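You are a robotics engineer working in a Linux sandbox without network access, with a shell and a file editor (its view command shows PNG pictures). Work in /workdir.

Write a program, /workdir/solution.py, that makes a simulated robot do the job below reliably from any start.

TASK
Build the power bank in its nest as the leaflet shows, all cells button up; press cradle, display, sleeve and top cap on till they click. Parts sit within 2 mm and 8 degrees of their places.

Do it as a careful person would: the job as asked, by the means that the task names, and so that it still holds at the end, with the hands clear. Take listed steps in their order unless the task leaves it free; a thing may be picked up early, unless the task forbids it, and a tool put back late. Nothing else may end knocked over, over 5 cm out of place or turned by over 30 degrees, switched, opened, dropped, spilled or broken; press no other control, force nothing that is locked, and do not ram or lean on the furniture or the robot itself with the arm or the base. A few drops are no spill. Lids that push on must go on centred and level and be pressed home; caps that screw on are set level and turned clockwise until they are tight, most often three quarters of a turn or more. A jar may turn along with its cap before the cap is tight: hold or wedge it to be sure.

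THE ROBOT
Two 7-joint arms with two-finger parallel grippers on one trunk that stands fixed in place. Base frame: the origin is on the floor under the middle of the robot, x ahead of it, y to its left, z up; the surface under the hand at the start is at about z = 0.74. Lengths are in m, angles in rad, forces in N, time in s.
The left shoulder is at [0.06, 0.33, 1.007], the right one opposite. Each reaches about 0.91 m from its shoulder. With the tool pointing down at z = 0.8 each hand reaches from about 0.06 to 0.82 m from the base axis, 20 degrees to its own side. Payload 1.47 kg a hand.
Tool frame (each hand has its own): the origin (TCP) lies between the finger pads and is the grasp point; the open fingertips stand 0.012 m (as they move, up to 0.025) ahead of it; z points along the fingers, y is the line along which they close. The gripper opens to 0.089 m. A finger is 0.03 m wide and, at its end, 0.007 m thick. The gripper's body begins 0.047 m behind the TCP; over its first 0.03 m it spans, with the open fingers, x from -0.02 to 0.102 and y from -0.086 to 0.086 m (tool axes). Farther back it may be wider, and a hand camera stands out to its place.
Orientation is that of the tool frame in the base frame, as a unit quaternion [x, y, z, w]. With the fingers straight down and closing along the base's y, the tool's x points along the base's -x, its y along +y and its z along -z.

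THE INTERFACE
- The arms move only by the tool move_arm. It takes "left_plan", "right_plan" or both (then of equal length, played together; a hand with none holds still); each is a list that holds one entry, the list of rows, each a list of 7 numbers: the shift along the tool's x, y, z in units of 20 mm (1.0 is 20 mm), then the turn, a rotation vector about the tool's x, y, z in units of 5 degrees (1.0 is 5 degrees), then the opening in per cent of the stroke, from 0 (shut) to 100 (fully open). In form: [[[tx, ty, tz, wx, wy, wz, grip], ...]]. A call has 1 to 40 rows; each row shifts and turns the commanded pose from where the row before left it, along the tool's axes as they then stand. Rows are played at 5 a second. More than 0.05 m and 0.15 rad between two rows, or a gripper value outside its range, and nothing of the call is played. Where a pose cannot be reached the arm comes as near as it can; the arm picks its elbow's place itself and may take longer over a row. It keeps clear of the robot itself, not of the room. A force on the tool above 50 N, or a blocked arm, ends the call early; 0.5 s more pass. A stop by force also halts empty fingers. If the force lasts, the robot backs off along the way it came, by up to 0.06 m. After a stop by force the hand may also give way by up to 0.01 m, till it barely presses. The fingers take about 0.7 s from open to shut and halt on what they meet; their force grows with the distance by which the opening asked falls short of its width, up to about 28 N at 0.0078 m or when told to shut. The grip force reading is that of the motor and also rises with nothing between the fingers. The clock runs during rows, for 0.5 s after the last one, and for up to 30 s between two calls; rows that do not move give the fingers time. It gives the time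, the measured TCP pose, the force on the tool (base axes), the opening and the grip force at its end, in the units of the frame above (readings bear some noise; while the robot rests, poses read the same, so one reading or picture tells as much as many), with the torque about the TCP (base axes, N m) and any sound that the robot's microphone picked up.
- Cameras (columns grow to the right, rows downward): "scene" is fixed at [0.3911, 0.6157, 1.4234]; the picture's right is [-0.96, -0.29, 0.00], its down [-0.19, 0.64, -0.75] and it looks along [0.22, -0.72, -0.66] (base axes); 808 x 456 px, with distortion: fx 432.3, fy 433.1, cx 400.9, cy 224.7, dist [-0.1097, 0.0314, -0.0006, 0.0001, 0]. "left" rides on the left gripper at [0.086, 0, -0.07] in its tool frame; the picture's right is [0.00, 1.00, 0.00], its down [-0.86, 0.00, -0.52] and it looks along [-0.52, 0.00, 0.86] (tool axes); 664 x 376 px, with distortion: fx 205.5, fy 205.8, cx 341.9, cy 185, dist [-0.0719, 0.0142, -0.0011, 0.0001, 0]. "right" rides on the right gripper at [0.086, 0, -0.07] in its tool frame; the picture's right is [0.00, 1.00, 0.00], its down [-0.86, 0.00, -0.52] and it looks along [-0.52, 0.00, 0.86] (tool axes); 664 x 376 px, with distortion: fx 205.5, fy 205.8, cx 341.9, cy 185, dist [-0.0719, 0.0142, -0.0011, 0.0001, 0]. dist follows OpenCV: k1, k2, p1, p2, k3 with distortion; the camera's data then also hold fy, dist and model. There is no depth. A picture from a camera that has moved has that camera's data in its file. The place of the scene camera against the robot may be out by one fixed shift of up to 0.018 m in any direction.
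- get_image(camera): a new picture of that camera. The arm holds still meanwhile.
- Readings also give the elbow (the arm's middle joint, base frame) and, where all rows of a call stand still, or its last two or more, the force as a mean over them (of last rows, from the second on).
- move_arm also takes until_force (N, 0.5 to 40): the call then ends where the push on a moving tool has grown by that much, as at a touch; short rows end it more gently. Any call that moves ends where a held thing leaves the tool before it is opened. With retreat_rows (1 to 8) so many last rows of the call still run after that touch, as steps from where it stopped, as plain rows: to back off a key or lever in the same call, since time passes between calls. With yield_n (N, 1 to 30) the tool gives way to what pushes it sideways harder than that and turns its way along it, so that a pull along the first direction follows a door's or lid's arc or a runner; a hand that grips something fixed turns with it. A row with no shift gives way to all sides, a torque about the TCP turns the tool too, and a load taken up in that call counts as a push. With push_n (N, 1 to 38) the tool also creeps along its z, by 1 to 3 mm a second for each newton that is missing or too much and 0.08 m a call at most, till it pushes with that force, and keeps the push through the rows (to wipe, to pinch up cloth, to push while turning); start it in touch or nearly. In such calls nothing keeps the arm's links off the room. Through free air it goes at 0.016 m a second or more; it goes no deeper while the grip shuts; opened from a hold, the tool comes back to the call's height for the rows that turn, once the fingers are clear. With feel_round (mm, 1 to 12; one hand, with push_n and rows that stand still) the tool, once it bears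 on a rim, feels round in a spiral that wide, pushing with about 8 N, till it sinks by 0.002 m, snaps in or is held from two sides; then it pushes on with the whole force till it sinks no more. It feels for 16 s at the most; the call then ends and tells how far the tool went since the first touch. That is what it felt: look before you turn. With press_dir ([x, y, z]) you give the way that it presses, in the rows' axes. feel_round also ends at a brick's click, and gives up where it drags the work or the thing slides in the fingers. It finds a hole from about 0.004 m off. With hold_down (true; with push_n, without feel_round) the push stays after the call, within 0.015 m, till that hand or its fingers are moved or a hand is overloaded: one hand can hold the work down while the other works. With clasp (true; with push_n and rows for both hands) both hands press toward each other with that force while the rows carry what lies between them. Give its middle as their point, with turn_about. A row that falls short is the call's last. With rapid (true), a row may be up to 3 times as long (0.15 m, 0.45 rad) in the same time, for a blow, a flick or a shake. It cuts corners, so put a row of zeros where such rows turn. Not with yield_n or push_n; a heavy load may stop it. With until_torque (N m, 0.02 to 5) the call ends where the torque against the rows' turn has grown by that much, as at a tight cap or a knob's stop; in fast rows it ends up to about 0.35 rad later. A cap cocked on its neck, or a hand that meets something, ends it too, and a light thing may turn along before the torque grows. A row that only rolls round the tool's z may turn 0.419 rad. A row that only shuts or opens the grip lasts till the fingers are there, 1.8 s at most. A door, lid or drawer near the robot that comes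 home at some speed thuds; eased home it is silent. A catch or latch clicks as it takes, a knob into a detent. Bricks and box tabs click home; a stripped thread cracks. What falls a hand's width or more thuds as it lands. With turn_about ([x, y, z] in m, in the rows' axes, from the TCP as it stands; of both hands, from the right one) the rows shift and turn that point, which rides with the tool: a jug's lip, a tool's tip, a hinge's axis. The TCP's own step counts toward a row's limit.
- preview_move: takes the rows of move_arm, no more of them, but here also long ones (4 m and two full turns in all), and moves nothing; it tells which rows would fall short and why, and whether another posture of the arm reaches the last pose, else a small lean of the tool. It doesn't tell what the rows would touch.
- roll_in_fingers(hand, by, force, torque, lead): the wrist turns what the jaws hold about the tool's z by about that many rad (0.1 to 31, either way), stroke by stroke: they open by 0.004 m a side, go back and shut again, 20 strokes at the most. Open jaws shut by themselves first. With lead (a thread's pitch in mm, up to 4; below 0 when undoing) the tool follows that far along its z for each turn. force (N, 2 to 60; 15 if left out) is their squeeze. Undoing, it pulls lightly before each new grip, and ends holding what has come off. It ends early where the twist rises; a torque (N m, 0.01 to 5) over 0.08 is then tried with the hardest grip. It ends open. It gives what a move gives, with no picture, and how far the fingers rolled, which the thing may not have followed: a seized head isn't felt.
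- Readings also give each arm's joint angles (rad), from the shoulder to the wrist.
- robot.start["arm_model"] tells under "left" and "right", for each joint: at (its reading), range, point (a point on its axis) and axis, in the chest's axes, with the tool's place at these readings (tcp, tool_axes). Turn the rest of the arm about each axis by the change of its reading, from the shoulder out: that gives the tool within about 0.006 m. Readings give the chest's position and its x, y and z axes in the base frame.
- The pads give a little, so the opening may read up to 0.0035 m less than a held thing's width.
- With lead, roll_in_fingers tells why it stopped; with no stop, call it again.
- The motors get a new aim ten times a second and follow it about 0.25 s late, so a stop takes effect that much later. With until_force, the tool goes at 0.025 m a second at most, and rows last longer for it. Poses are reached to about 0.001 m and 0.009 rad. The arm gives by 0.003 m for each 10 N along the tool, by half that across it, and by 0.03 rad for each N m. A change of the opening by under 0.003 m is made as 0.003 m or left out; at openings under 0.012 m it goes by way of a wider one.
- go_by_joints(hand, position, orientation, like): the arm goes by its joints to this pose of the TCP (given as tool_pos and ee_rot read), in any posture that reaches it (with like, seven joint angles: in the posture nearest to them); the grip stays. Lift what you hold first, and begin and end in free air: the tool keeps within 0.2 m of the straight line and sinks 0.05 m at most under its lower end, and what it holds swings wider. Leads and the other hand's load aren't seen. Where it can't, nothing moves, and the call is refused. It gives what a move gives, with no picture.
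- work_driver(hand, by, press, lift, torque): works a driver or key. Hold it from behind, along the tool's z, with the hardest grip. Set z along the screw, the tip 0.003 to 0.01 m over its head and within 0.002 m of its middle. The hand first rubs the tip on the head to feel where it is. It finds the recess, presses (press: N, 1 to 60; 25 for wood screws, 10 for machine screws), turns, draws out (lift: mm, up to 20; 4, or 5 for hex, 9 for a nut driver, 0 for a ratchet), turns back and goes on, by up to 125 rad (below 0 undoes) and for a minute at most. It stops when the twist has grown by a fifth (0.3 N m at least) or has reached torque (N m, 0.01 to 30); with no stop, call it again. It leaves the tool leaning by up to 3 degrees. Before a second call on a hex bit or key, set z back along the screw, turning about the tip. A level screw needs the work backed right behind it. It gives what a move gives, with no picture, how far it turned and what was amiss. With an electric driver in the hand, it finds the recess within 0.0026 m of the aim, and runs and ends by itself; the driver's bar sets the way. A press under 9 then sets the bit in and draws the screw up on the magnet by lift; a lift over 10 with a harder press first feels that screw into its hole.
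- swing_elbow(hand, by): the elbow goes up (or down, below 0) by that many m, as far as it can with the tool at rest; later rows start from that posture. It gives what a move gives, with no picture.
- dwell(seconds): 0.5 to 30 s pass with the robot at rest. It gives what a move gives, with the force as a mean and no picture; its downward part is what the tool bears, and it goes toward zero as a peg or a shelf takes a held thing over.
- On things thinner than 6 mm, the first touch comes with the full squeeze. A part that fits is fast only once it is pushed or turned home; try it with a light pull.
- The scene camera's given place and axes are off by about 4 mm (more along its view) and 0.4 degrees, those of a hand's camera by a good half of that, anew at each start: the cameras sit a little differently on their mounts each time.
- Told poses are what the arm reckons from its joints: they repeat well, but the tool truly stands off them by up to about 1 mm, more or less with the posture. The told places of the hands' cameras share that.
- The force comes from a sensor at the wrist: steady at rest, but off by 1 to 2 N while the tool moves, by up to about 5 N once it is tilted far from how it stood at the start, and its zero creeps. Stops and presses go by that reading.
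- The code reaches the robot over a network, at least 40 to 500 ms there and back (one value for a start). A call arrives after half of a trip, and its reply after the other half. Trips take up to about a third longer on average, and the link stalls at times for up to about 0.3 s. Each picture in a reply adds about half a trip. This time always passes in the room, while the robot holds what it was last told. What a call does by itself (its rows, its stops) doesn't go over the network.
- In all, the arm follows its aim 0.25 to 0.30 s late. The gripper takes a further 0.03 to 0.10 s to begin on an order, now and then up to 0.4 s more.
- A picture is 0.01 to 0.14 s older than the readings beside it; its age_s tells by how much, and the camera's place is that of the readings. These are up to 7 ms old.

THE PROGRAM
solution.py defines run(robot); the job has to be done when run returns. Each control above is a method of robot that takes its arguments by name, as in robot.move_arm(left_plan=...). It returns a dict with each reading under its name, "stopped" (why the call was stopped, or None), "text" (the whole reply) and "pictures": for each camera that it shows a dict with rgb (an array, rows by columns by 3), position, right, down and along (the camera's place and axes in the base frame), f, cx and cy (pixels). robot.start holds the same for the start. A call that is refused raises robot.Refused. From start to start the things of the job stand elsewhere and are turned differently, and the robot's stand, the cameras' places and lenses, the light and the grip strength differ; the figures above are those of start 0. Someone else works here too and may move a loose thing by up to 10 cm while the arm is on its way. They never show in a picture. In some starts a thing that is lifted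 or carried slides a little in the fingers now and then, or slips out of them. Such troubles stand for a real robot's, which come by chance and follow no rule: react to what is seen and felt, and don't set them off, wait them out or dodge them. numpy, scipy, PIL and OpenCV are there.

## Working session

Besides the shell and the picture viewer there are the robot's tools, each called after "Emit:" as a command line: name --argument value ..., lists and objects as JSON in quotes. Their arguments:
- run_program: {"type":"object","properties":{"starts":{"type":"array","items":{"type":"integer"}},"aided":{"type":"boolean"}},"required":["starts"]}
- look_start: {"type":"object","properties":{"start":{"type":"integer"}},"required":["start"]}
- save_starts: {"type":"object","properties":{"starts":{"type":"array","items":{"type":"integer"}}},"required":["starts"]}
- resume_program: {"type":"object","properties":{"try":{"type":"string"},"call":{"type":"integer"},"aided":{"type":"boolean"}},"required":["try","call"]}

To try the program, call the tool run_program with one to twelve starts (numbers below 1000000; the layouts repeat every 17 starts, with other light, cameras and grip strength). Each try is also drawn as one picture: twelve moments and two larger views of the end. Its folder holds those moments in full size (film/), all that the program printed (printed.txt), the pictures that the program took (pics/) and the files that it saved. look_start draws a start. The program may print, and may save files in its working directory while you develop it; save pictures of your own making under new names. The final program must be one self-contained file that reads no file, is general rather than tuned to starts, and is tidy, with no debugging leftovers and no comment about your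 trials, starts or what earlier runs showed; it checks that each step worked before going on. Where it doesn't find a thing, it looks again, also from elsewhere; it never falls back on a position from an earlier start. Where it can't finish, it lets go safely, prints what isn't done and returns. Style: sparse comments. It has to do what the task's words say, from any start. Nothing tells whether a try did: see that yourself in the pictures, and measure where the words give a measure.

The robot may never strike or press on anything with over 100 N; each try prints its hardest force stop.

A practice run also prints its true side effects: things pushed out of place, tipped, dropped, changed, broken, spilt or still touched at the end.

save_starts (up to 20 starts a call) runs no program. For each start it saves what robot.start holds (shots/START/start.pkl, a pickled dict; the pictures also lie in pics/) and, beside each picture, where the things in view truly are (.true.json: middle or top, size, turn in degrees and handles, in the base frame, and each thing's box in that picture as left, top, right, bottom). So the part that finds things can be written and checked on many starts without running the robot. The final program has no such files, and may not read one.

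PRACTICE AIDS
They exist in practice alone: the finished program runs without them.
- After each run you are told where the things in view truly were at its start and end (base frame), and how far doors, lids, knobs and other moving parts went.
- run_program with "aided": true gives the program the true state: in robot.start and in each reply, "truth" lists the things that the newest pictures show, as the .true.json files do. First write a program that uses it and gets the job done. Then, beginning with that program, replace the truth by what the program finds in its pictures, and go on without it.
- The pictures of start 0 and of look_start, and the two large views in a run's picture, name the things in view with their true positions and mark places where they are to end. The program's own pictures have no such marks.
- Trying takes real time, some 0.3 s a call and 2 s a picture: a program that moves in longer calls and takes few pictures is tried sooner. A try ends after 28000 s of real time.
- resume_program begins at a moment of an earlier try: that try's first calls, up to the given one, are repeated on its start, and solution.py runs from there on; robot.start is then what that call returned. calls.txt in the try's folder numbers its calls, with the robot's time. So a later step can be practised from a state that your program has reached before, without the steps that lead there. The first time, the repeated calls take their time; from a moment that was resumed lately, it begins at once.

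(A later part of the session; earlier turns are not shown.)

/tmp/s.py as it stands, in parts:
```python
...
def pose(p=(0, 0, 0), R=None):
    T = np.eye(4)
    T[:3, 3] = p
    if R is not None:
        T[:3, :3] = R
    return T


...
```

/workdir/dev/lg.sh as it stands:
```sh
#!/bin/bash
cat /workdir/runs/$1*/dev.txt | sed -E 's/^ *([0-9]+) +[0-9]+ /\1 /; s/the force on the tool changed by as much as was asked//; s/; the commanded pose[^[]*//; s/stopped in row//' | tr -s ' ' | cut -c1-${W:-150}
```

Emit:
run_program --starts '[0,1,2,3,4,5,6,7,8,9,10,11]' --aided true

```text
start 0: the program ran to its end; ended at 364 s after 184 calls; force stops 0; side effects: none; picture: runs/015_start0/film.png
truly, at the start (base frame, m): contact plate middle [0.545, 0.095, 0.755], turned -90.0 degrees; lithium cell middle [0.636, -0.116, 0.778], turned -35.0 degrees; lithium cell middle [0.765, -0.083, 0.778], turned 90.0 degrees; lithium cell middle [0.702, -0.06, 0.778], turned 75.0 degrees; lithium cell middle [0.727, -0.321, 0.778], turned -96.0 degrees; lithium cell middle [0.611, -0.195, 0.778], turned 100.0 degrees; lithium cell middle [0.675, -0.224, 0.778], turned -164.0 degrees; lithium cell middle [0.777, -0.048, 0.778], turned -34.0 degrees; lithium cell middle [0.688, -0.343, 0.778], turned 12.0 degrees; cell spacer middle [0.702, 0.056, 0.756], turned 105.0 degrees; contact bar middle [0.535, 0.22, 0.758], turned -90.0 degrees; contact bar middle [0.58, 0.22, 0.758], turned -90.0 degrees; charging board middle [0.65, 0.22, 0.76], turned -90.0 degrees; power button cap middle [0.786, 0.185, 0.751], turned -137.0 degrees; cell cradle middle [0.62, 0.095, 0.76], turned -90.0 degrees; charge display middle [0.626, 0.318, 0.745], turned 22.0 degrees
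truly, at the end (base frame, m): contact plate middle [0.617, -0.035, 0.76], turned -80.0 degrees; lithium cell middle [0.636, -0.116, 0.778], turned -35.0 degrees; lithium cell middle [0.765, -0.083, 0.778], turned 90.0 degrees; lithium cell middle [0.702, -0.06, 0.778], turned 75.0 degrees; lithium cell middle [0.727, -0.321, 0.778], turned -96.0 degrees; lithium cell middle [0.611, -0.195, 0.778], turned 100.0 degrees; lithium cell middle [0.675, -0.224, 0.778], turned -164.0 degrees; lithium cell middle [0.777, -0.048, 0.778], turned -34.0 degrees; lithium cell middle [0.688, -0.343, 0.778], turned 12.0 degrees; cell spacer middle [0.702, 0.056, 0.756], turned 105.0 degrees; contact bar middle [0.535, 0.22, 0.758], turned -90.0 degrees; contact bar middle [0.58, 0.22, 0.758], turned -90.0 degrees; charging board middle [0.65, 0.22, 0.76], turned -90.0 degrees; power button cap middle [0.786, 0.185, 0.751], turned -137.0 degrees; cell cradle middle [0.62, 0.095, 0.76], turned -90.0 degrees; charge display middle [0.626, 0.318, 0.745], turned 22.0 degrees
the contact plate slipped out of the fingers; looking again
the contact plate cannot be taken hold of; looking again
the contact plate cannot be taken hold of; looking again
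the contact plate cannot be taken hold of; looking again
the contact plate cannot be taken hold of; looking again
the contact plate cannot be taken hold of; looking again
not done: contact plate, cradle, cell, cell, cell, cell, cell, cell, cell, cell, spacer, contact bar, contact bar, charging board, display, button, sleeve, top cap

start 1: the program ran to its end; ended at 837 s after 456 calls; force stops 0; side effects: none; picture: runs/015_start1/film.png
truly, at the start (base frame, m): contact plate middle [0.495, 0.145, 0.755], turned -90.0 degrees; lithium cell middle [0.621, -0.125, 0.778], turned 166.0 degrees; lithium cell middle [0.732, 0.035, 0.778], turned -177.0 degrees; lithium cell middle [0.568, -0.186, 0.778], turned -28.0 degrees; lithium cell middle [0.73, -0.246, 0.778], turned 179.0 degrees; lithium cell middle [0.729, -0.12, 0.778], turned 6.0 degrees; lithium cell middle [0.621, -0.05, 0.778], turned 30.0 degrees; lithium cell middle [0.61, -0.183, 0.778], turned 137.0 degrees; lithium cell middle [0.685, -0.253, 0.778], turned 20.0 degrees; cell spacer middle [0.671, 0.054, 0.756], turned -60.0 degrees; contact bar middle [0.485, 0.27, 0.758], turned -90.0 degrees; contact bar middle [0.53, 0.27, 0.758], turned -90.0 degrees; charging board middle [0.6, 0.27, 0.76], turned -90.0 degrees; power button cap middle [0.733, 0.192, 0.751], turned 35.0 degrees; cell cradle middle [0.65, 0.159, 0.76], turned 111.0 degrees; charge display middle [0.652, 0.362, 0.749], turned -114.0 degrees
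truly, at the end (base frame, m): lithium cell middle [0.58, 0.046, 0.791], turned -179.0 degrees; lithium cell middle [0.56, 0.025, 0.791], turned -135.0 degrees; lithium cell middle [0.56, 0.046, 0.791], turned 45.0 degrees; lithium cell middle [0.56, 0.005, 0.791], turned -134.0 degrees; lithium cell middle [0.56, -0.015, 0.791], turned 68.0 degrees; cell spacer middle [0.57, 0.016, 0.825], turned -90.0 degrees; charging board middle [0.571, 0.016, 0.838], turned -90.0 degrees; power button cap middle [0.733, 0.192, 0.751], turned 35.0 degrees; cell cradle middle [0.571, 0.016, 0.77], turned 90.0 degrees; charge display middle [0.56, 0.113, 0.753], turned -166.0 degrees; metal sleeve middle [0.505, -0.218, 0.769], turned -68.0 degrees; top cap middle [0.452, -0.1, 0.752], turned -135.0 degrees
the cell slipped out of the fingers; looking again
the display slipped out of the fingers; looking again
the display cannot be taken hold of; looking again
the display cannot be taken hold of; looking again
the display cannot be taken hold of; looking again
the display cannot be taken hold of; looking again
the display cannot be taken hold of; looking again
not done: display, button, sleeve, top cap

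start 2: the program ran to its end; ended at 1650 s after 661 calls; force stops 0; side effects: none; picture: runs/015_start2/film.png
truly, at the start (base frame, m): contact plate middle [0.495, 0.145, 0.755], turned -90.0 degrees; lithium cell middle [0.692, -0.018, 0.778], turned 59.0 degrees; lithium cell middle [0.638, -0.025, 0.778], turned -165.0 degrees; lithium cell middle [0.739, 0.033, 0.778], turned 79.0 degrees; lithium cell middle [0.655, -0.304, 0.778], turned 73.0 degrees; lithium cell middle [0.652, 0.022, 0.778], turned -6.0 degrees; lithium cell middle [0.578, -0.098, 0.778], turned -131.0 degrees; lithium cell middle [0.564, -0.142, 0.778], turned -80.0 degrees; lithium cell middle [0.698, -0.239, 0.778], turned -132.0 degrees; cell spacer middle [0.682, 0.112, 0.756], turned -171.0 degrees; contact bar middle [0.485, 0.27, 0.758], turned -90.0 degrees; contact bar middle [0.53, 0.27, 0.758], turned -90.0 degrees; charging board middle [0.6, 0.27, 0.76], turned -90.0 degrees; power button cap middle [0.7, 0.188, 0.751], turned -147.0 degrees; cell cradle middle [0.57, 0.145, 0.76], turned -90.0 degrees; charge display middle [0.555, 0.347, 0.751], turned -56.0 degrees
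truly, at the end (base frame, m): lithium cell middle [0.56, 0.047, 0.791], turned -158.0 degrees; lithium cell middle [0.581, -0.015, 0.791], turned 113.0 degrees; lithium cell middle [0.581, 0.046, 0.791], turned 0.0 degrees; lithium cell middle [0.56, 0.026, 0.791], turned -90.0 degrees; lithium cell middle [0.56, 0.006, 0.791], turned 0.0 degrees; lithium cell middle [0.561, -0.015, 0.791], turned -22.0 degrees; cell spacer middle [0.571, 0.016, 0.825], turned 90.0 degrees; contact bar middle [0.684, 0.099, 0.75], turned 32.0 degrees; contact bar middle [0.581, 0.016, 0.828], turned -90.0 degrees; charging board middle [0.6, 0.27, 0.76], turned -90.0 degrees; power button cap middle [0.7, 0.188, 0.751], turned -147.0 degrees; cell cradle middle [0.57, 0.016, 0.77], turned -90.0 degrees; charge display middle [0.555, 0.347, 0.751], turned -56.0 degrees; metal sleeve middle [0.457, -0.215, 0.769], turned -121.0 degrees; top cap middle [0.343, 0.068, 0.746], turned 2.0 degrees
the contact bar does not go in; looking again
the contact bar does not go in; looking again
the contact bar does not go in; looking again
the contact bar does not go in; looking again
the contact bar does not go in; looking again
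the contact bar does not go in; looking again
not done: contact bar, charging board, display, button, sleeve, top cap

start 3: the program ran to its end; ended at 410 s after 187 calls; force stops 0; side effects: none; picture: runs/015_start3/film.png
truly, at the start (base frame, m): contact plate middle [0.495, 0.095, 0.755], turned -90.0 degrees; lithium cell middle [0.571, 0.04, 0.778], turned -30.0 degrees; lithium cell middle [0.548, 0.088, 0.778], turned -88.0 degrees; lithium cell middle [0.699, 0.077, 0.778], turned -116.0 degrees; lithium cell middle [0.622, -0.334, 0.778], turned 42.0 degrees; lithium cell middle [0.69, 0.004, 0.778], turned 117.0 degrees; lithium cell middle [0.564, -0.166, 0.778], turned 149.0 degrees; lithium cell middle [0.614, -0.187, 0.778], turned 80.0 degrees; lithium cell middle [0.581, -0.421, 0.749], turned 177.0 degrees; cell spacer middle [0.65, 0.095, 0.756], turned -90.0 degrees; contact bar middle [0.485, 0.22, 0.758], turned -90.0 degrees; contact bar middle [0.53, 0.22, 0.758], turned -90.0 degrees; charging board middle [0.6, 0.22, 0.76], turned -90.0 degrees; power button cap middle [0.723, 0.01, 0.751], turned 55.0 degrees; cell cradle middle [0.68, -0.083, 0.76], turned 179.0 degrees; charge display middle [0.718, 0.318, 0.745], turned 83.0 degrees
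truly, at the end (base frame, m): contact plate middle [0.513, 0.092, 0.754], turned -95.0 degrees; lithium cell middle [0.571, 0.04, 0.778], turned -30.0 degrees; lithium cell middle [0.548, 0.088, 0.778], turned -88.0 degrees; lithium cell middle [0.699, 0.077, 0.778], turned -116.0 degrees; lithium cell middle [0.622, -0.334, 0.778], turned 42.0 degrees; lithium cell middle [0.69, 0.004, 0.778], turned 117.0 degrees; lithium cell middle [0.564, -0.166, 0.778], turned 149.0 degrees; lithium cell middle [0.614, -0.187, 0.778], turned 80.0 degrees; lithium cell middle [0.581, -0.421, 0.749], turned 177.0 degrees; cell spacer middle [0.65, 0.095, 0.756], turned -90.0 degrees; contact bar middle [0.485, 0.22, 0.758], turned -90.0 degrees; contact bar middle [0.53, 0.22, 0.758], turned -90.0 degrees; charging board middle [0.6, 0.22, 0.76], turned -90.0 degrees; cell cradle middle [0.68, -0.083, 0.76], turned 179.0 degrees; charge display middle [0.718, 0.318, 0.745], turned 83.0 degrees; metal sleeve middle [0.45, -0.187, 0.769], turned -139.0 degrees
the contact plate was missed; looking again
the contact plate is not where it was seen; looking again
the contact plate cannot be taken hold of; looking again
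the contact plate cannot be taken hold of; looking again
the contact plate cannot be taken hold of; looking again
the contact plate cannot be taken hold of; looking again
not done: contact plate, cradle, cell, cell, cell, cell, cell, cell, cell, cell, spacer, contact bar, contact bar, charging board, display, button, sleeve, top cap

start 4: the program ran to its end; ended at 443 s after 226 calls; force stops 0; side effects: none; picture: runs/015_start4/film.png
truly, at the start (base frame, m): contact plate middle [0.545, 0.045, 0.755], turned -90.0 degrees; lithium cell middle [0.775, -0.095, 0.778], turned 146.0 degrees; lithium cell middle [0.761, -0.001, 0.778], turned -5.0 degrees; lithium cell middle [0.786, -0.193, 0.778], turned -55.0 degrees; lithium cell middle [0.692, -0.359, 0.778], turned 8.0 degrees; lithium cell middle [0.753, -0.134, 0.778], turned 126.0 degrees; lithium cell middle [0.623, -0.222, 0.778], turned 160.0 degrees; lithium cell middle [0.718, -0.127, 0.778], turned 13.0 degrees; lithium cell middle [0.606, -0.321, 0.778], turned -102.0 degrees; cell spacer middle [0.747, 0.129, 0.756], turned -40.0 degrees; contact bar middle [0.535, 0.17, 0.758], turned -90.0 degrees; contact bar middle [0.58, 0.17, 0.758], turned -90.0 degrees; charging board middle [0.65, 0.17, 0.76], turned -90.0 degrees; power button cap middle [0.688, -0.081, 0.751], turned 153.0 degrees; cell cradle middle [0.642, 0.059, 0.76], turned 158.0 degrees; charge display middle [0.646, 0.236, 0.751], turned 112.0 degrees
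truly, at the end (base frame, m): contact plate middle [0.545, 0.045, 0.755], turned -90.0 degrees; lithium cell middle [0.775, -0.095, 0.778], turned 146.0 degrees; lithium cell middle [0.761, -0.001, 0.778], turned -5.0 degrees; lithium cell middle [0.786, -0.193, 0.778], turned -55.0 degrees; lithium cell middle [0.692, -0.359, 0.778], turned 8.0 degrees; lithium cell middle [0.753, -0.134, 0.778], turned 126.0 degrees; lithium cell middle [0.623, -0.222, 0.778], turned 160.0 degrees; lithium cell middle [0.718, -0.127, 0.778], turned 13.0 degrees; lithium cell middle [0.606, -0.321, 0.778], turned -102.0 degrees; cell spacer middle [0.747, 0.129, 0.756], turned -40.0 degrees; contact bar middle [0.535, 0.17, 0.758], turned -90.0 degrees; contact bar middle [0.58, 0.17, 0.758], turned -90.0 degrees; charging board middle [0.65, 0.17, 0.76], turned -90.0 degrees; power button cap middle [0.688, -0.081, 0.751], turned 153.0 degrees; cell cradle middle [0.642, 0.059, 0.76], turned 158.0 degrees; charge display middle [0.646, 0.236, 0.751], turned 112.0 degrees
a pose is out of reach; looking again
a pose is out of reach; looking again
a pose is out of reach; looking again
a pose is out of reach; looking again
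a pose is out of reach; looking again
a pose is out of reach; looking again
not done: contact plate, cradle, cell, cell, cell, cell, cell, cell, cell, cell, spacer, contact bar, contact bar, charging board, display, button, sleeve, top cap

start 5: the program ran to its end; ended at 5 s after 5 calls; force stops 0; side effects: none; picture: runs/015_start5/film.png
truly, at the start (base frame, m): contact plate middle [0.495, 0.145, 0.755], turned -90.0 degrees; lithium cell middle [0.629, 0.067, 0.778], turned -111.0 degrees; lithium cell middle [0.655, 0.01, 0.778], turned 27.0 degrees; lithium cell middle [0.578, -0.192, 0.778], turned 16.0 degrees; lithium cell middle [0.595, -0.284, 0.778], turned 51.0 degrees; lithium cell middle [0.621, -0.038, 0.778], turned -157.0 degrees; lithium cell middle [0.721, 0.029, 0.778], turned 168.0 degrees; lithium cell middle [0.734, -0.133, 0.778], turned -132.0 degrees; lithium cell middle [0.701, -0.251, 0.778], turned -141.0 degrees; cell spacer middle [0.654, 0.119, 0.756], turned -8.0 degrees; contact bar middle [0.485, 0.27, 0.758], turned -90.0 degrees; contact bar middle [0.53, 0.27, 0.758], turned -90.0 degrees; charging board middle [0.6, 0.27, 0.76], turned -90.0 degrees; cell cradle middle [0.57, 0.145, 0.76], turned -90.0 degrees; charge display middle [0.724, 0.284, 0.751], turned 171.0 degrees; metal sleeve middle [0.446, -0.134, 0.769], turned -14.0 degrees
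truly, at the end (base frame, m): contact plate middle [0.495, 0.145, 0.755], turned -90.0 degrees; lithium cell middle [0.629, 0.067, 0.778], turned -111.0 degrees; lithium cell middle [0.655, 0.01, 0.778], turned 27.0 degrees; lithium cell middle [0.578, -0.192, 0.778], turned 16.0 degrees; lithium cell middle [0.595, -0.284, 0.778], turned 51.0 degrees; lithium cell middle [0.621, -0.038, 0.778], turned -157.0 degrees; lithium cell middle [0.721, 0.029, 0.778], turned 168.0 degrees; lithium cell middle [0.734, -0.133, 0.778], turned -132.0 degrees; lithium cell middle [0.701, -0.251, 0.778], turned -141.0 degrees; cell spacer middle [0.654, 0.119, 0.756], turned -8.0 degrees; contact bar middle [0.485, 0.27, 0.758], turned -90.0 degrees; contact bar middle [0.53, 0.27, 0.758], turned -90.0 degrees; charging board middle [0.6, 0.27, 0.76], turned -90.0 degrees; cell cradle middle [0.57, 0.145, 0.76], turned -90.0 degrees; charge display middle [0.724, 0.284, 0.751], turned 171.0 degrees; metal sleeve middle [0.446, -0.134, 0.769], turned -14.0 degrees
stopped: Refused('100.112613 is not a number from 0 to 100')
stopped: Refused('100.112613 is not a number from 0 to 100')
stopped: Refused('100.112613 is not a number from 0 to 100')
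not done: contact plate, cradle, cell, cell, cell, cell, cell, cell, cell, cell, spacer, contact bar, contact bar, charging board, display, button, sleeve, top cap

start 6: the program ran to its end; ended at 404 s after 214 calls; force stops 2, the hardest at 75 N; side effects: none; picture: runs/015_start6/film.png
truly, at the start (base frame, m): contact plate middle [0.495, 0.195, 0.755], turned -90.0 degrees; lithium cell middle [0.698, 0.216, 0.778], turned -67.0 degrees; lithium cell middle [0.715, 0.063, 0.778], turned -131.0 degrees; lithium cell middle [0.59, -0.033, 0.778], turned 87.0 degrees; lithium cell middle [0.614, -0.232, 0.778], turned -30.0 degrees; lithium cell middle [0.677, 0.022, 0.778], turned 168.0 degrees; lithium cell middle [0.723, -0.009, 0.778], turned -115.0 degrees; lithium cell middle [0.578, -0.08, 0.778], turned 116.0 degrees; lithium cell middle [0.658, -0.255, 0.778], turned 108.0 degrees; cell spacer middle [0.651, 0.136, 0.756], turned 93.0 degrees; contact bar middle [0.485, 0.32, 0.758], turned -90.0 degrees; contact bar middle [0.53, 0.32, 0.758], turned -90.0 degrees; charging board middle [0.6, 0.32, 0.76], turned -90.0 degrees; power button cap middle [0.695, 0.126, 0.751], turned -64.0 degrees; cell cradle middle [0.57, 0.195, 0.76], turned -90.0 degrees; charge display middle [0.651, 0.319, 0.751], turned -166.0 degrees
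truly, at the end (base frame, m): contact plate middle [0.562, 0.065, 0.76], turned -91.0 degrees; lithium cell middle [0.698, 0.216, 0.778], turned -67.0 degrees; lithium cell middle [0.715, 0.063, 0.778], turned -131.0 degrees; lithium cell middle [0.59, -0.033, 0.778], turned 87.0 degrees; lithium cell middle [0.614, -0.232, 0.778], turned -30.0 degrees; lithium cell middle [0.677, 0.022, 0.778], turned 168.0 degrees; lithium cell middle [0.723, -0.009, 0.778], turned -115.0 degrees; lithium cell middle [0.578, -0.08, 0.778], turned 116.0 degrees; lithium cell middle [0.658, -0.255, 0.778], turned 108.0 degrees; cell spacer middle [0.651, 0.136, 0.756], turned 93.0 degrees; contact bar middle [0.485, 0.32, 0.758], turned -90.0 degrees; contact bar middle [0.53, 0.32, 0.758], turned -90.0 degrees; charging board middle [0.6, 0.32, 0.76], turned -90.0 degrees; power button cap middle [0.695, 0.126, 0.751], turned -64.0 degrees; cell cradle middle [0.57, 0.195, 0.76], turned -90.0 degrees; charge display middle [0.651, 0.319, 0.751], turned -166.0 degrees
the contact plate was missed; looking again
the contact plate was missed; looking again
the contact plate is not home; looking again
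the contact plate cannot be taken hold of; looking again
the contact plate cannot be taken hold of; looking again
the contact plate cannot be taken hold of; looking again
not done: contact plate, cradle, cell, cell, cell, cell, cell, cell, cell, cell, spacer, contact bar, contact bar, charging board, display, button, sleeve, top cap

start 7: the program ran to its end; ended at 1035 s after 533 calls; force stops 0; side effects: none; picture: runs/015_start7/film.png
truly, at the start (base frame, m): contact plate middle [0.495, 0.195, 0.755], turned -90.0 degrees; lithium cell middle [0.682, 0.147, 0.778], turned -170.0 degrees; lithium cell middle [0.608, -0.038, 0.778], turned 54.0 degrees; lithium cell middle [0.589, -0.134, 0.778], turned 159.0 degrees; lithium cell middle [0.584, -0.18, 0.778], turned 116.0 degrees; lithium cell middle [0.7, 0.183, 0.778], turned 116.0 degrees; lithium cell middle [0.737, -0.041, 0.778], turned -132.0 degrees; lithium cell middle [0.619, -0.009, 0.778], turned 18.0 degrees; lithium cell middle [0.719, -0.256, 0.778], turned 4.0 degrees; cell spacer middle [0.613, 0.215, 0.756], turned -32.0 degrees; contact bar middle [0.485, 0.32, 0.758], turned -90.0 degrees; contact bar middle [0.53, 0.32, 0.758], turned -90.0 degrees; charging board middle [0.6, 0.32, 0.76], turned -90.0 degrees; power button cap middle [0.617, 0.107, 0.751], turned -55.0 degrees; cell cradle middle [0.696, 0.073, 0.76], turned 7.0 degrees; charge display middle [0.641, 0.4, 0.751], turned -166.0 degrees
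truly, at the end (base frame, m): lithium cell middle [0.56, 0.075, 0.791], turned 68.0 degrees; lithium cell middle [0.58, 0.096, 0.791], turned 45.0 degrees; lithium cell middle [0.56, 0.034, 0.791], turned -180.0 degrees; lithium cell middle [0.56, 0.055, 0.791], turned -112.0 degrees; lithium cell middle [0.56, 0.095, 0.791], turned 113.0 degrees; cell spacer middle [0.57, 0.065, 0.825], turned -90.0 degrees; charging board middle [0.571, 0.065, 0.838], turned -90.0 degrees; cell cradle middle [0.571, 0.065, 0.77], turned -90.0 degrees; charge display middle [0.641, 0.4, 0.751], turned -166.0 degrees; metal sleeve middle [0.41, -0.005, 0.767], turned -173.0 degrees; top cap middle [0.435, -0.139, 0.752], turned -30.0 degrees; power bank base middle [0.571, 0.065, 0.755], turned -90.0 degrees
the contact plate was missed; looking again
the contact bar does not go in; looking again
the display cannot be taken hold of; looking again
the display cannot be taken hold of; looking again
the display cannot be taken hold of; looking again
the display cannot be taken hold of; looking again
the display cannot be taken hold of; looking again
the display cannot be taken hold of; looking again
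not done: display, button, sleeve, top cap

start 8: the program ran to its end; ended at 560 s after 296 calls; force stops 1, the hardest at 50 N; side effects: none; picture: runs/015_start8/film.png
truly, at the start (base frame, m): contact plate middle [0.545, 0.095, 0.755], turned -90.0 degrees; lithium cell middle [0.786, -0.137, 0.778], turned 116.0 degrees; lithium cell middle [0.789, -0.183, 0.778], turned -142.0 degrees; lithium cell middle [0.644, -0.201, 0.778], turned -144.0 degrees; lithium cell middle [0.7, -0.261, 0.778], turned -90.0 degrees; lithium cell middle [0.632, -0.158, 0.778], turned 171.0 degrees; lithium cell middle [0.709, -0.096, 0.778], turned 75.0 degrees; lithium cell middle [0.775, -0.038, 0.778], turned -56.0 degrees; lithium cell middle [0.663, -0.362, 0.778], turned 7.0 degrees; cell spacer middle [0.738, 0.039, 0.756], turned 45.0 degrees; contact bar middle [0.535, 0.22, 0.758], turned -90.0 degrees; contact bar middle [0.58, 0.22, 0.758], turned -90.0 degrees; charging board middle [0.65, 0.22, 0.76], turned -90.0 degrees; power button cap middle [0.646, -0.103, 0.751], turned -88.0 degrees; cell cradle middle [0.644, 0.074, 0.76], turned 70.0 degrees; charge display middle [0.759, 0.29, 0.751], turned 44.0 degrees
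truly, at the end (base frame, m): contact plate middle [0.532, 0.095, 0.755], turned -90.0 degrees; lithium cell middle [0.786, -0.137, 0.778], turned 116.0 degrees; lithium cell middle [0.789, -0.183, 0.778], turned -142.0 degrees; lithium cell middle [0.644, -0.201, 0.778], turned -144.0 degrees; lithium cell middle [0.7, -0.261, 0.778], turned -90.0 degrees; lithium cell middle [0.632, -0.158, 0.778], turned 171.0 degrees; lithium cell middle [0.709, -0.096, 0.778], turned 75.0 degrees; lithium cell middle [0.775, -0.038, 0.778], turned -56.0 degrees; lithium cell middle [0.663, -0.362, 0.778], turned 7.0 degrees; cell spacer middle [0.738, 0.039, 0.756], turned 45.0 degrees; contact bar middle [0.535, 0.22, 0.758], turned -90.0 degrees; contact bar middle [0.58, 0.22, 0.758], turned -90.0 degrees; charging board middle [0.65, 0.22, 0.76], turned -90.0 degrees; cell cradle middle [0.644, 0.074, 0.76], turned 70.0 degrees; charge display middle [0.759, 0.29, 0.751], turned 44.0 degrees; metal sleeve middle [0.505, -0.145, 0.769], turned 57.0 degrees
the contact plate was missed; looking again
the contact plate was missed; looking again
the contact plate was missed; looking again
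the contact plate was missed; looking again
the contact plate was missed; looking again
the contact plate was missed; looking again
not done: contact plate, cradle, cell, cell, cell, cell, cell, cell, cell, cell, spacer, contact bar, contact bar, charging board, display, button, sleeve, top cap

start 9: the program ran to its end; ended at 1441 s after 702 calls; force stops 0; side effects: none; picture: runs/015_start9/film.png
truly, at the start (base frame, m): contact plate middle [0.495, 0.095, 0.755], turned -90.0 degrees; lithium cell middle [0.602, -0.176, 0.778], turned 123.0 degrees; lithium cell middle [0.566, -0.253, 0.778], turned -76.0 degrees; lithium cell middle [0.654, -0.034, 0.778], turned 113.0 degrees; lithium cell middle [0.596, -0.291, 0.778], turned 165.0 degrees; lithium cell middle [0.717, 0.073, 0.778], turned 141.0 degrees; lithium cell middle [0.626, -0.246, 0.778], turned -157.0 degrees; lithium cell middle [0.7, -0.027, 0.778], turned -41.0 degrees; lithium cell middle [0.706, -0.338, 0.778], turned -69.0 degrees; cell spacer middle [0.654, 0.077, 0.756], turned 101.0 degrees; contact bar middle [0.485, 0.22, 0.758], turned -90.0 degrees; contact bar middle [0.53, 0.22, 0.758], turned -90.0 degrees; charging board middle [0.6, 0.22, 0.76], turned -90.0 degrees; power button cap middle [0.657, 0.0, 0.751], turned 58.0 degrees; cell cradle middle [0.549, 0.117, 0.76], turned -90.0 degrees; charge display middle [0.566, 0.309, 0.749], turned -136.0 degrees
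truly, at the end (base frame, m): lithium cell middle [0.58, -0.046, 0.791], turned -67.0 degrees; lithium cell middle [0.58, -0.025, 0.791], turned 0.0 degrees; lithium cell middle [0.58, -0.005, 0.791], turned -90.0 degrees; lithium cell middle [0.581, -0.066, 0.791], turned -67.0 degrees; cell spacer middle [0.571, -0.035, 0.825], turned 90.0 degrees; contact bar middle [0.581, -0.035, 0.828], turned -90.0 degrees; charging board middle [0.57, -0.035, 0.837], turned -90.0 degrees; power button cap middle [0.57, -0.064, 0.838], turned 72.0 degrees; cell cradle middle [0.571, -0.035, 0.77], turned -90.0 degrees; charge display middle [0.57, -0.041, 0.838], turned -91.0 degrees; metal sleeve middle [0.571, -0.035, 0.797], turned -90.0 degrees; top cap middle [0.571, -0.035, 0.841], turned -90.0 degrees
the contact plate slipped out of the fingers; looking again
the contact plate was missed; looking again
the contact plate was missed; looking again
the spacer was missed; looking again
the contact bar does not go in; looking again
the contact bar does not go in; looking again
the power bank is built

start 10: the program ran to its end; ended at 358 s after 192 calls; force stops 0; side effects: none; picture: runs/015_start10/film.png
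truly, at the start (base frame, m): contact plate middle [0.495, 0.145, 0.755], turned -90.0 degrees; lithium cell middle [0.673, -0.21, 0.781], turned 20.0 degrees; lithium cell middle [0.605, -0.117, 0.778], turned 24.0 degrees; lithium cell middle [0.731, -0.098, 0.778], turned 130.0 degrees; lithium cell middle [0.731, -0.28, 0.778], turned -61.0 degrees; lithium cell middle [0.643, 0.057, 0.778], turned -56.0 degrees; lithium cell middle [0.573, -0.195, 0.778], turned 29.0 degrees; lithium cell middle [0.732, -0.183, 0.778], turned -69.0 degrees; lithium cell middle [0.559, -0.28, 0.778], turned 131.0 degrees; cell spacer middle [0.703, 0.177, 0.756], turned 147.0 degrees; contact bar middle [0.485, 0.27, 0.758], turned -90.0 degrees; contact bar middle [0.53, 0.27, 0.758], turned -90.0 degrees; charging board middle [0.6, 0.27, 0.76], turned -90.0 degrees; power button cap middle [0.642, -0.019, 0.751], turned -10.0 degrees; cell cradle middle [0.572, 0.166, 0.76], turned 47.0 degrees; charge display middle [0.597, 0.354, 0.751], turned -142.0 degrees
truly, at the end (base frame, m): contact plate middle [0.473, 0.145, 0.753], turned -94.0 degrees; lithium cell middle [0.605, -0.117, 0.778], turned 24.0 degrees; lithium cell middle [0.731, -0.28, 0.778], turned -61.0 degrees; lithium cell middle [0.643, 0.057, 0.778], turned -56.0 degrees; lithium cell middle [0.573, -0.195, 0.778], turned 29.0 degrees; lithium cell middle [0.559, -0.28, 0.778], turned 131.0 degrees; cell spacer middle [0.703, 0.177, 0.756], turned 147.0 degrees; contact bar middle [0.485, 0.27, 0.758], turned -90.0 degrees; contact bar middle [0.53, 0.27, 0.758], turned -90.0 degrees; charging board middle [0.6, 0.27, 0.76], turned -90.0 degrees; cell cradle middle [0.572, 0.166, 0.76], turned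 47.0 degrees; charge display middle [0.597, 0.354, 0.751], turned -142.0 degrees; metal sleeve middle [0.454, -0.123, 0.769], turned -108.0 degrees; top cap middle [0.462, 0.036, 0.752], turned -32.0 degrees
the contact plate was missed; looking again
the contact plate was missed; looking again
the contact plate cannot be taken hold of; looking again
the contact plate cannot be taken hold of; looking again
the contact plate cannot be taken hold of; looking again
the contact plate cannot be taken hold of; looking again
not done: contact plate, cradle, cell, cell, cell, cell, cell, cell, cell, cell, spacer, contact bar, contact bar, charging board, display, button, sleeve, top cap

start 11: the program ran to its end; ended at 449 s after 235 calls; force stops 2, the hardest at 66 N; side effects: none; picture: runs/015_start11/film.png
truly, at the start (base frame, m): contact plate middle [0.495, 0.095, 0.755], turned -90.0 degrees; lithium cell middle [0.698, -0.074, 0.778], turned -65.0 degrees; lithium cell middle [0.67, -0.027, 0.778], turned 118.0 degrees; lithium cell middle [0.564, -0.251, 0.778], turned -117.0 degrees; lithium cell middle [0.642, -0.335, 0.778], turned 79.0 degrees; lithium cell middle [0.692, 0.016, 0.778], turned 20.0 degrees; lithium cell middle [0.643, -0.07, 0.778], turned -130.0 degrees; lithium cell middle [0.717, -0.03, 0.778], turned -160.0 degrees; lithium cell middle [0.606, -0.32, 0.778], turned -101.0 degrees; cell spacer middle [0.69, 0.087, 0.756], turned 170.0 degrees; contact bar middle [0.485, 0.22, 0.758], turned -90.0 degrees; contact bar middle [0.53, 0.22, 0.758], turned -90.0 degrees; charging board middle [0.6, 0.22, 0.76], turned -90.0 degrees; power button cap middle [0.617, -0.009, 0.751], turned -63.0 degrees; cell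 cradle middle [0.589, 0.123, 0.76], turned 108.0 degrees; charge display middle [0.704, 0.222, 0.751], turned 148.0 degrees
truly, at the end (base frame, m): contact plate middle [0.462, 0.094, 0.747], turned -90.0 degrees; lithium cell middle [0.698, -0.074, 0.778], turned -65.0 degrees; lithium cell middle [0.67, -0.027, 0.778], turned 118.0 degrees; lithium cell middle [0.564, -0.251, 0.778], turned -117.0 degrees; lithium cell middle [0.642, -0.335, 0.778], turned 79.0 degrees; lithium cell middle [0.692, 0.016, 0.778], turned 20.0 degrees; lithium cell middle [0.643, -0.07, 0.778], turned -130.0 degrees; lithium cell middle [0.717, -0.03, 0.778], turned -160.0 degrees; lithium cell middle [0.606, -0.32, 0.778], turned -101.0 degrees; cell spacer middle [0.69, 0.087, 0.756], turned 170.0 degrees; contact bar middle [0.485, 0.22, 0.758], turned -90.0 degrees; contact bar middle [0.53, 0.22, 0.758], turned -90.0 degrees; charging board middle [0.6, 0.22, 0.76], turned -90.0 degrees; power button cap middle [0.617, -0.009, 0.751], turned -63.0 degrees; cell cradle middle [0.589, 0.123, 0.76], turned 108.0 degrees; charge display middle [0.704, 0.222, 0.751], turned 148.0 degrees
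the contact plate was missed; looking again
the contact plate was missed; looking again
the contact plate was missed; looking again
the contact plate was missed; looking again
the contact plate was missed; looking again
the contact plate was missed; looking again
not done: contact plate, cradle, cell, cell, cell, cell, cell, cell, cell, cell, spacer, contact bar, contact bar, charging board, display, button, sleeve, top cap
```

```bash
cd /workdir; for s in 0 3 6 8 ; do echo "#### $s"; dev/lg.sh 015_start$s/ | grep -v "found\|== STEP" | head -22; done
```

```text
#### 0
#### 3
#### 6
#### 8cat: '/workdir/runs/015_start0/*/dev.txt': No such file or directory
cat: '/workdir/runs/015_start3/*/dev.txt': No such file or directory
cat: '/workdir/runs/015_start6/*/dev.txt': No such file or directory
cat: '/workdir/runs/015_start8/*/dev.txt': No such file or directory
```

```bash
cd /workdir && cat > dev/lg.sh <<'E'
#!/bin/bash
# lg.sh run start
cat /workdir/runs/$(printf %03d $((10#$1)))_start$2/dev.txt | sed -E 's/^ *([0-9]+) +[0-9]+ /\1 /; s/the force on the tool changed by as much as was asked//; s/; the commanded pose[^[]*//; s/stopped in row//; s/\[ +/[/g; s/ +\]/]/g' | tr -s ' ' | cut -c1-${W:-150}
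E
for s in 0 3 6 8 ; do echo "#### $s"; dev/lg.sh 15 $s | grep -v "found\|== STEP" | head -16; done
```

```text
#### 0
34 nest right [620.06 -34.71 746.45] -89.98
42 nest left [619.8 -34.56 745.77] -89.9
42 grasp left direct 1.3 [-0. 0. 23.43] 0 38
45 sight contact plate 0.78 [0.03 -0.46 -0.04 0. 0. -0.19] [544.91 95.12 755.47] 0.0 1
48 gripped 38.4 [0.32 0.49] [0.42 -0.19 0.09] [0.2 -0.3 0.2]
50 in hand contact plate 0.6 [-0.02 0.06 -0. 0.36 0.08 0.01]
50 track base 0.81 [0.61 0.36 0.26 0.09] [0.61 0.36 0.09]
51 TROUBLE the contact plate slipped out of the fingers
78 TROUBLE the contact plate cannot be taken hold of
104 TROUBLE the contact plate cannot be taken hold of
130 TROUBLE the contact plate cannot be taken hold of
156 TROUBLE the contact plate cannot be taken hold of
182 TROUBLE the contact plate cannot be taken hold of
184 END cpu 101
#### 3
34 nest right [569.9 -34.95 745.8] -90.14
42 nest left [569.91 -34.9 746.01] -90.0
42 grasp left direct 5.6 [24. 0. 23.43] 0 38
45 sight contact plate 0.82 [-0.07 -0.04 0.18 0. 0. 0.18] [495.05 95. 755.94] 0.0 1
48 gripped 0.0 [0. -0.16] [1. -0.64 -3.66] [-0.5 0.3 6.3]
49 TROUBLE the contact plate was missed
76 grasp right STAGE 10.0 [-0. -16. 16.1] 8 79
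81 sight contact plate 0.0 [-0. 0. 0. 0. -0. 0.] [459.93 -176.38 746.28] 7.9 2
81 TROUBLE the contact plate is not where it was seen
107 TROUBLE the contact plate cannot be taken hold of
133 TROUBLE the contact plate cannot be taken hold of
159 TROUBLE the contact plate cannot be taken hold of
185 TROUBLE the contact plate cannot be taken hold of
187 END cpu 121
#### 6
34 nest right [569.45 65.12 745.32] -89.85
42 nest left [570.41 65.5 747.27] -89.87
42 grasp left direct 0.9 [-0. 0. 23.43] 0 38
45 sight contact plate 0.76 [0.07 -0.21 -0.1 0. 0. 0.33] [495.63 195.54 756.91] 0.0 1
48 gripped 0.0 [0.24 -0.11] [0.64 -0.47 -2.91] [0.2 -0.2 -0.1]
49 TROUBLE the contact plate was missed
76 grasp left direct 0.9 [-0. 0. 23.43] 0 38
81 sight contact plate 0.76 [-0.5 -0.31 -0.09 -0. 0. 0.06] [496.38 195.46 756.93] 0.0 1
84 gripped 0.0 [0.26 -0.11] [0.26 -1.42 -2.31] [0.1 -0.3 -0.2]
85 TROUBLE the contact plate was missed
112 grasp left direct 3.8 [-0. -4. 15.1] 13 79
119 sight contact plate 0.64 [-0.13 -0.08 -0.18 -0.88 -0.08 0.17] [466. 197.53 752.44] 13.6 2
122 gripped 79.6 [0.16 0.2] [0.12 -0.56 -0.02] [0.1 0. -0.1]
126 in hand contact plate 0.58 [-0.76 -0.1 -0.1 0.57 -1.17 -0.1]
126 track base 0.77 [-0.17 0.17 0.09 -0.05] [-0.17 0.17 -0.05]
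128 in hand contact plate 0.64 [-0.46 0.05 -0.06 0.57 -0.87 -0.11]
#### 8
28 missing ['cell']
66 nest left [619.98 -34.45 745.64] -89.96
74 nest right [620.16 -33.45 747.27] -89.94
74 grasp left direct 1.3 [-0. 0. 23.43] 0 38
79 sight contact plate 0.77 [-0.62 -0.12 -0.35 -0. 0. 0.24] [544.86 95.37 756.67] 0.0 1
82 gripped 0.0 [-0.23 -0.] [0.17 -0.14 -0.6] [0.2 0.4 2.5]
83 TROUBLE the contact plate was missed
110 missing ['cell']
142 grasp left direct 1.3 [-0. 0. 23.43] 0 38
145 sight contact plate 0.76 [-0.47 -0.07 -0.36 -0. 0. -0.02] [545.16 95.18 756.66] 0.0 1
148 gripped 0.0 [-0.02 0.4] [-0.02 0.16 -0.7] [-0.8 -0.2 3.8]
149 TROUBLE the contact plate was missed
176 grasp left direct 1.3 [-0. 0. 23.43] 0 38
181 sight contact plate 0.75 [-0.75 0.04 -0.3 -0. 0. -0.19] [533.3 95.04 756.72] 0.0 1
184 gripped 0.0 [-0.36 0.2] [-0.16 0.5 -0.6] [-0.8 1. 2.8]
185 TROUBLE the contact plate was missed
```

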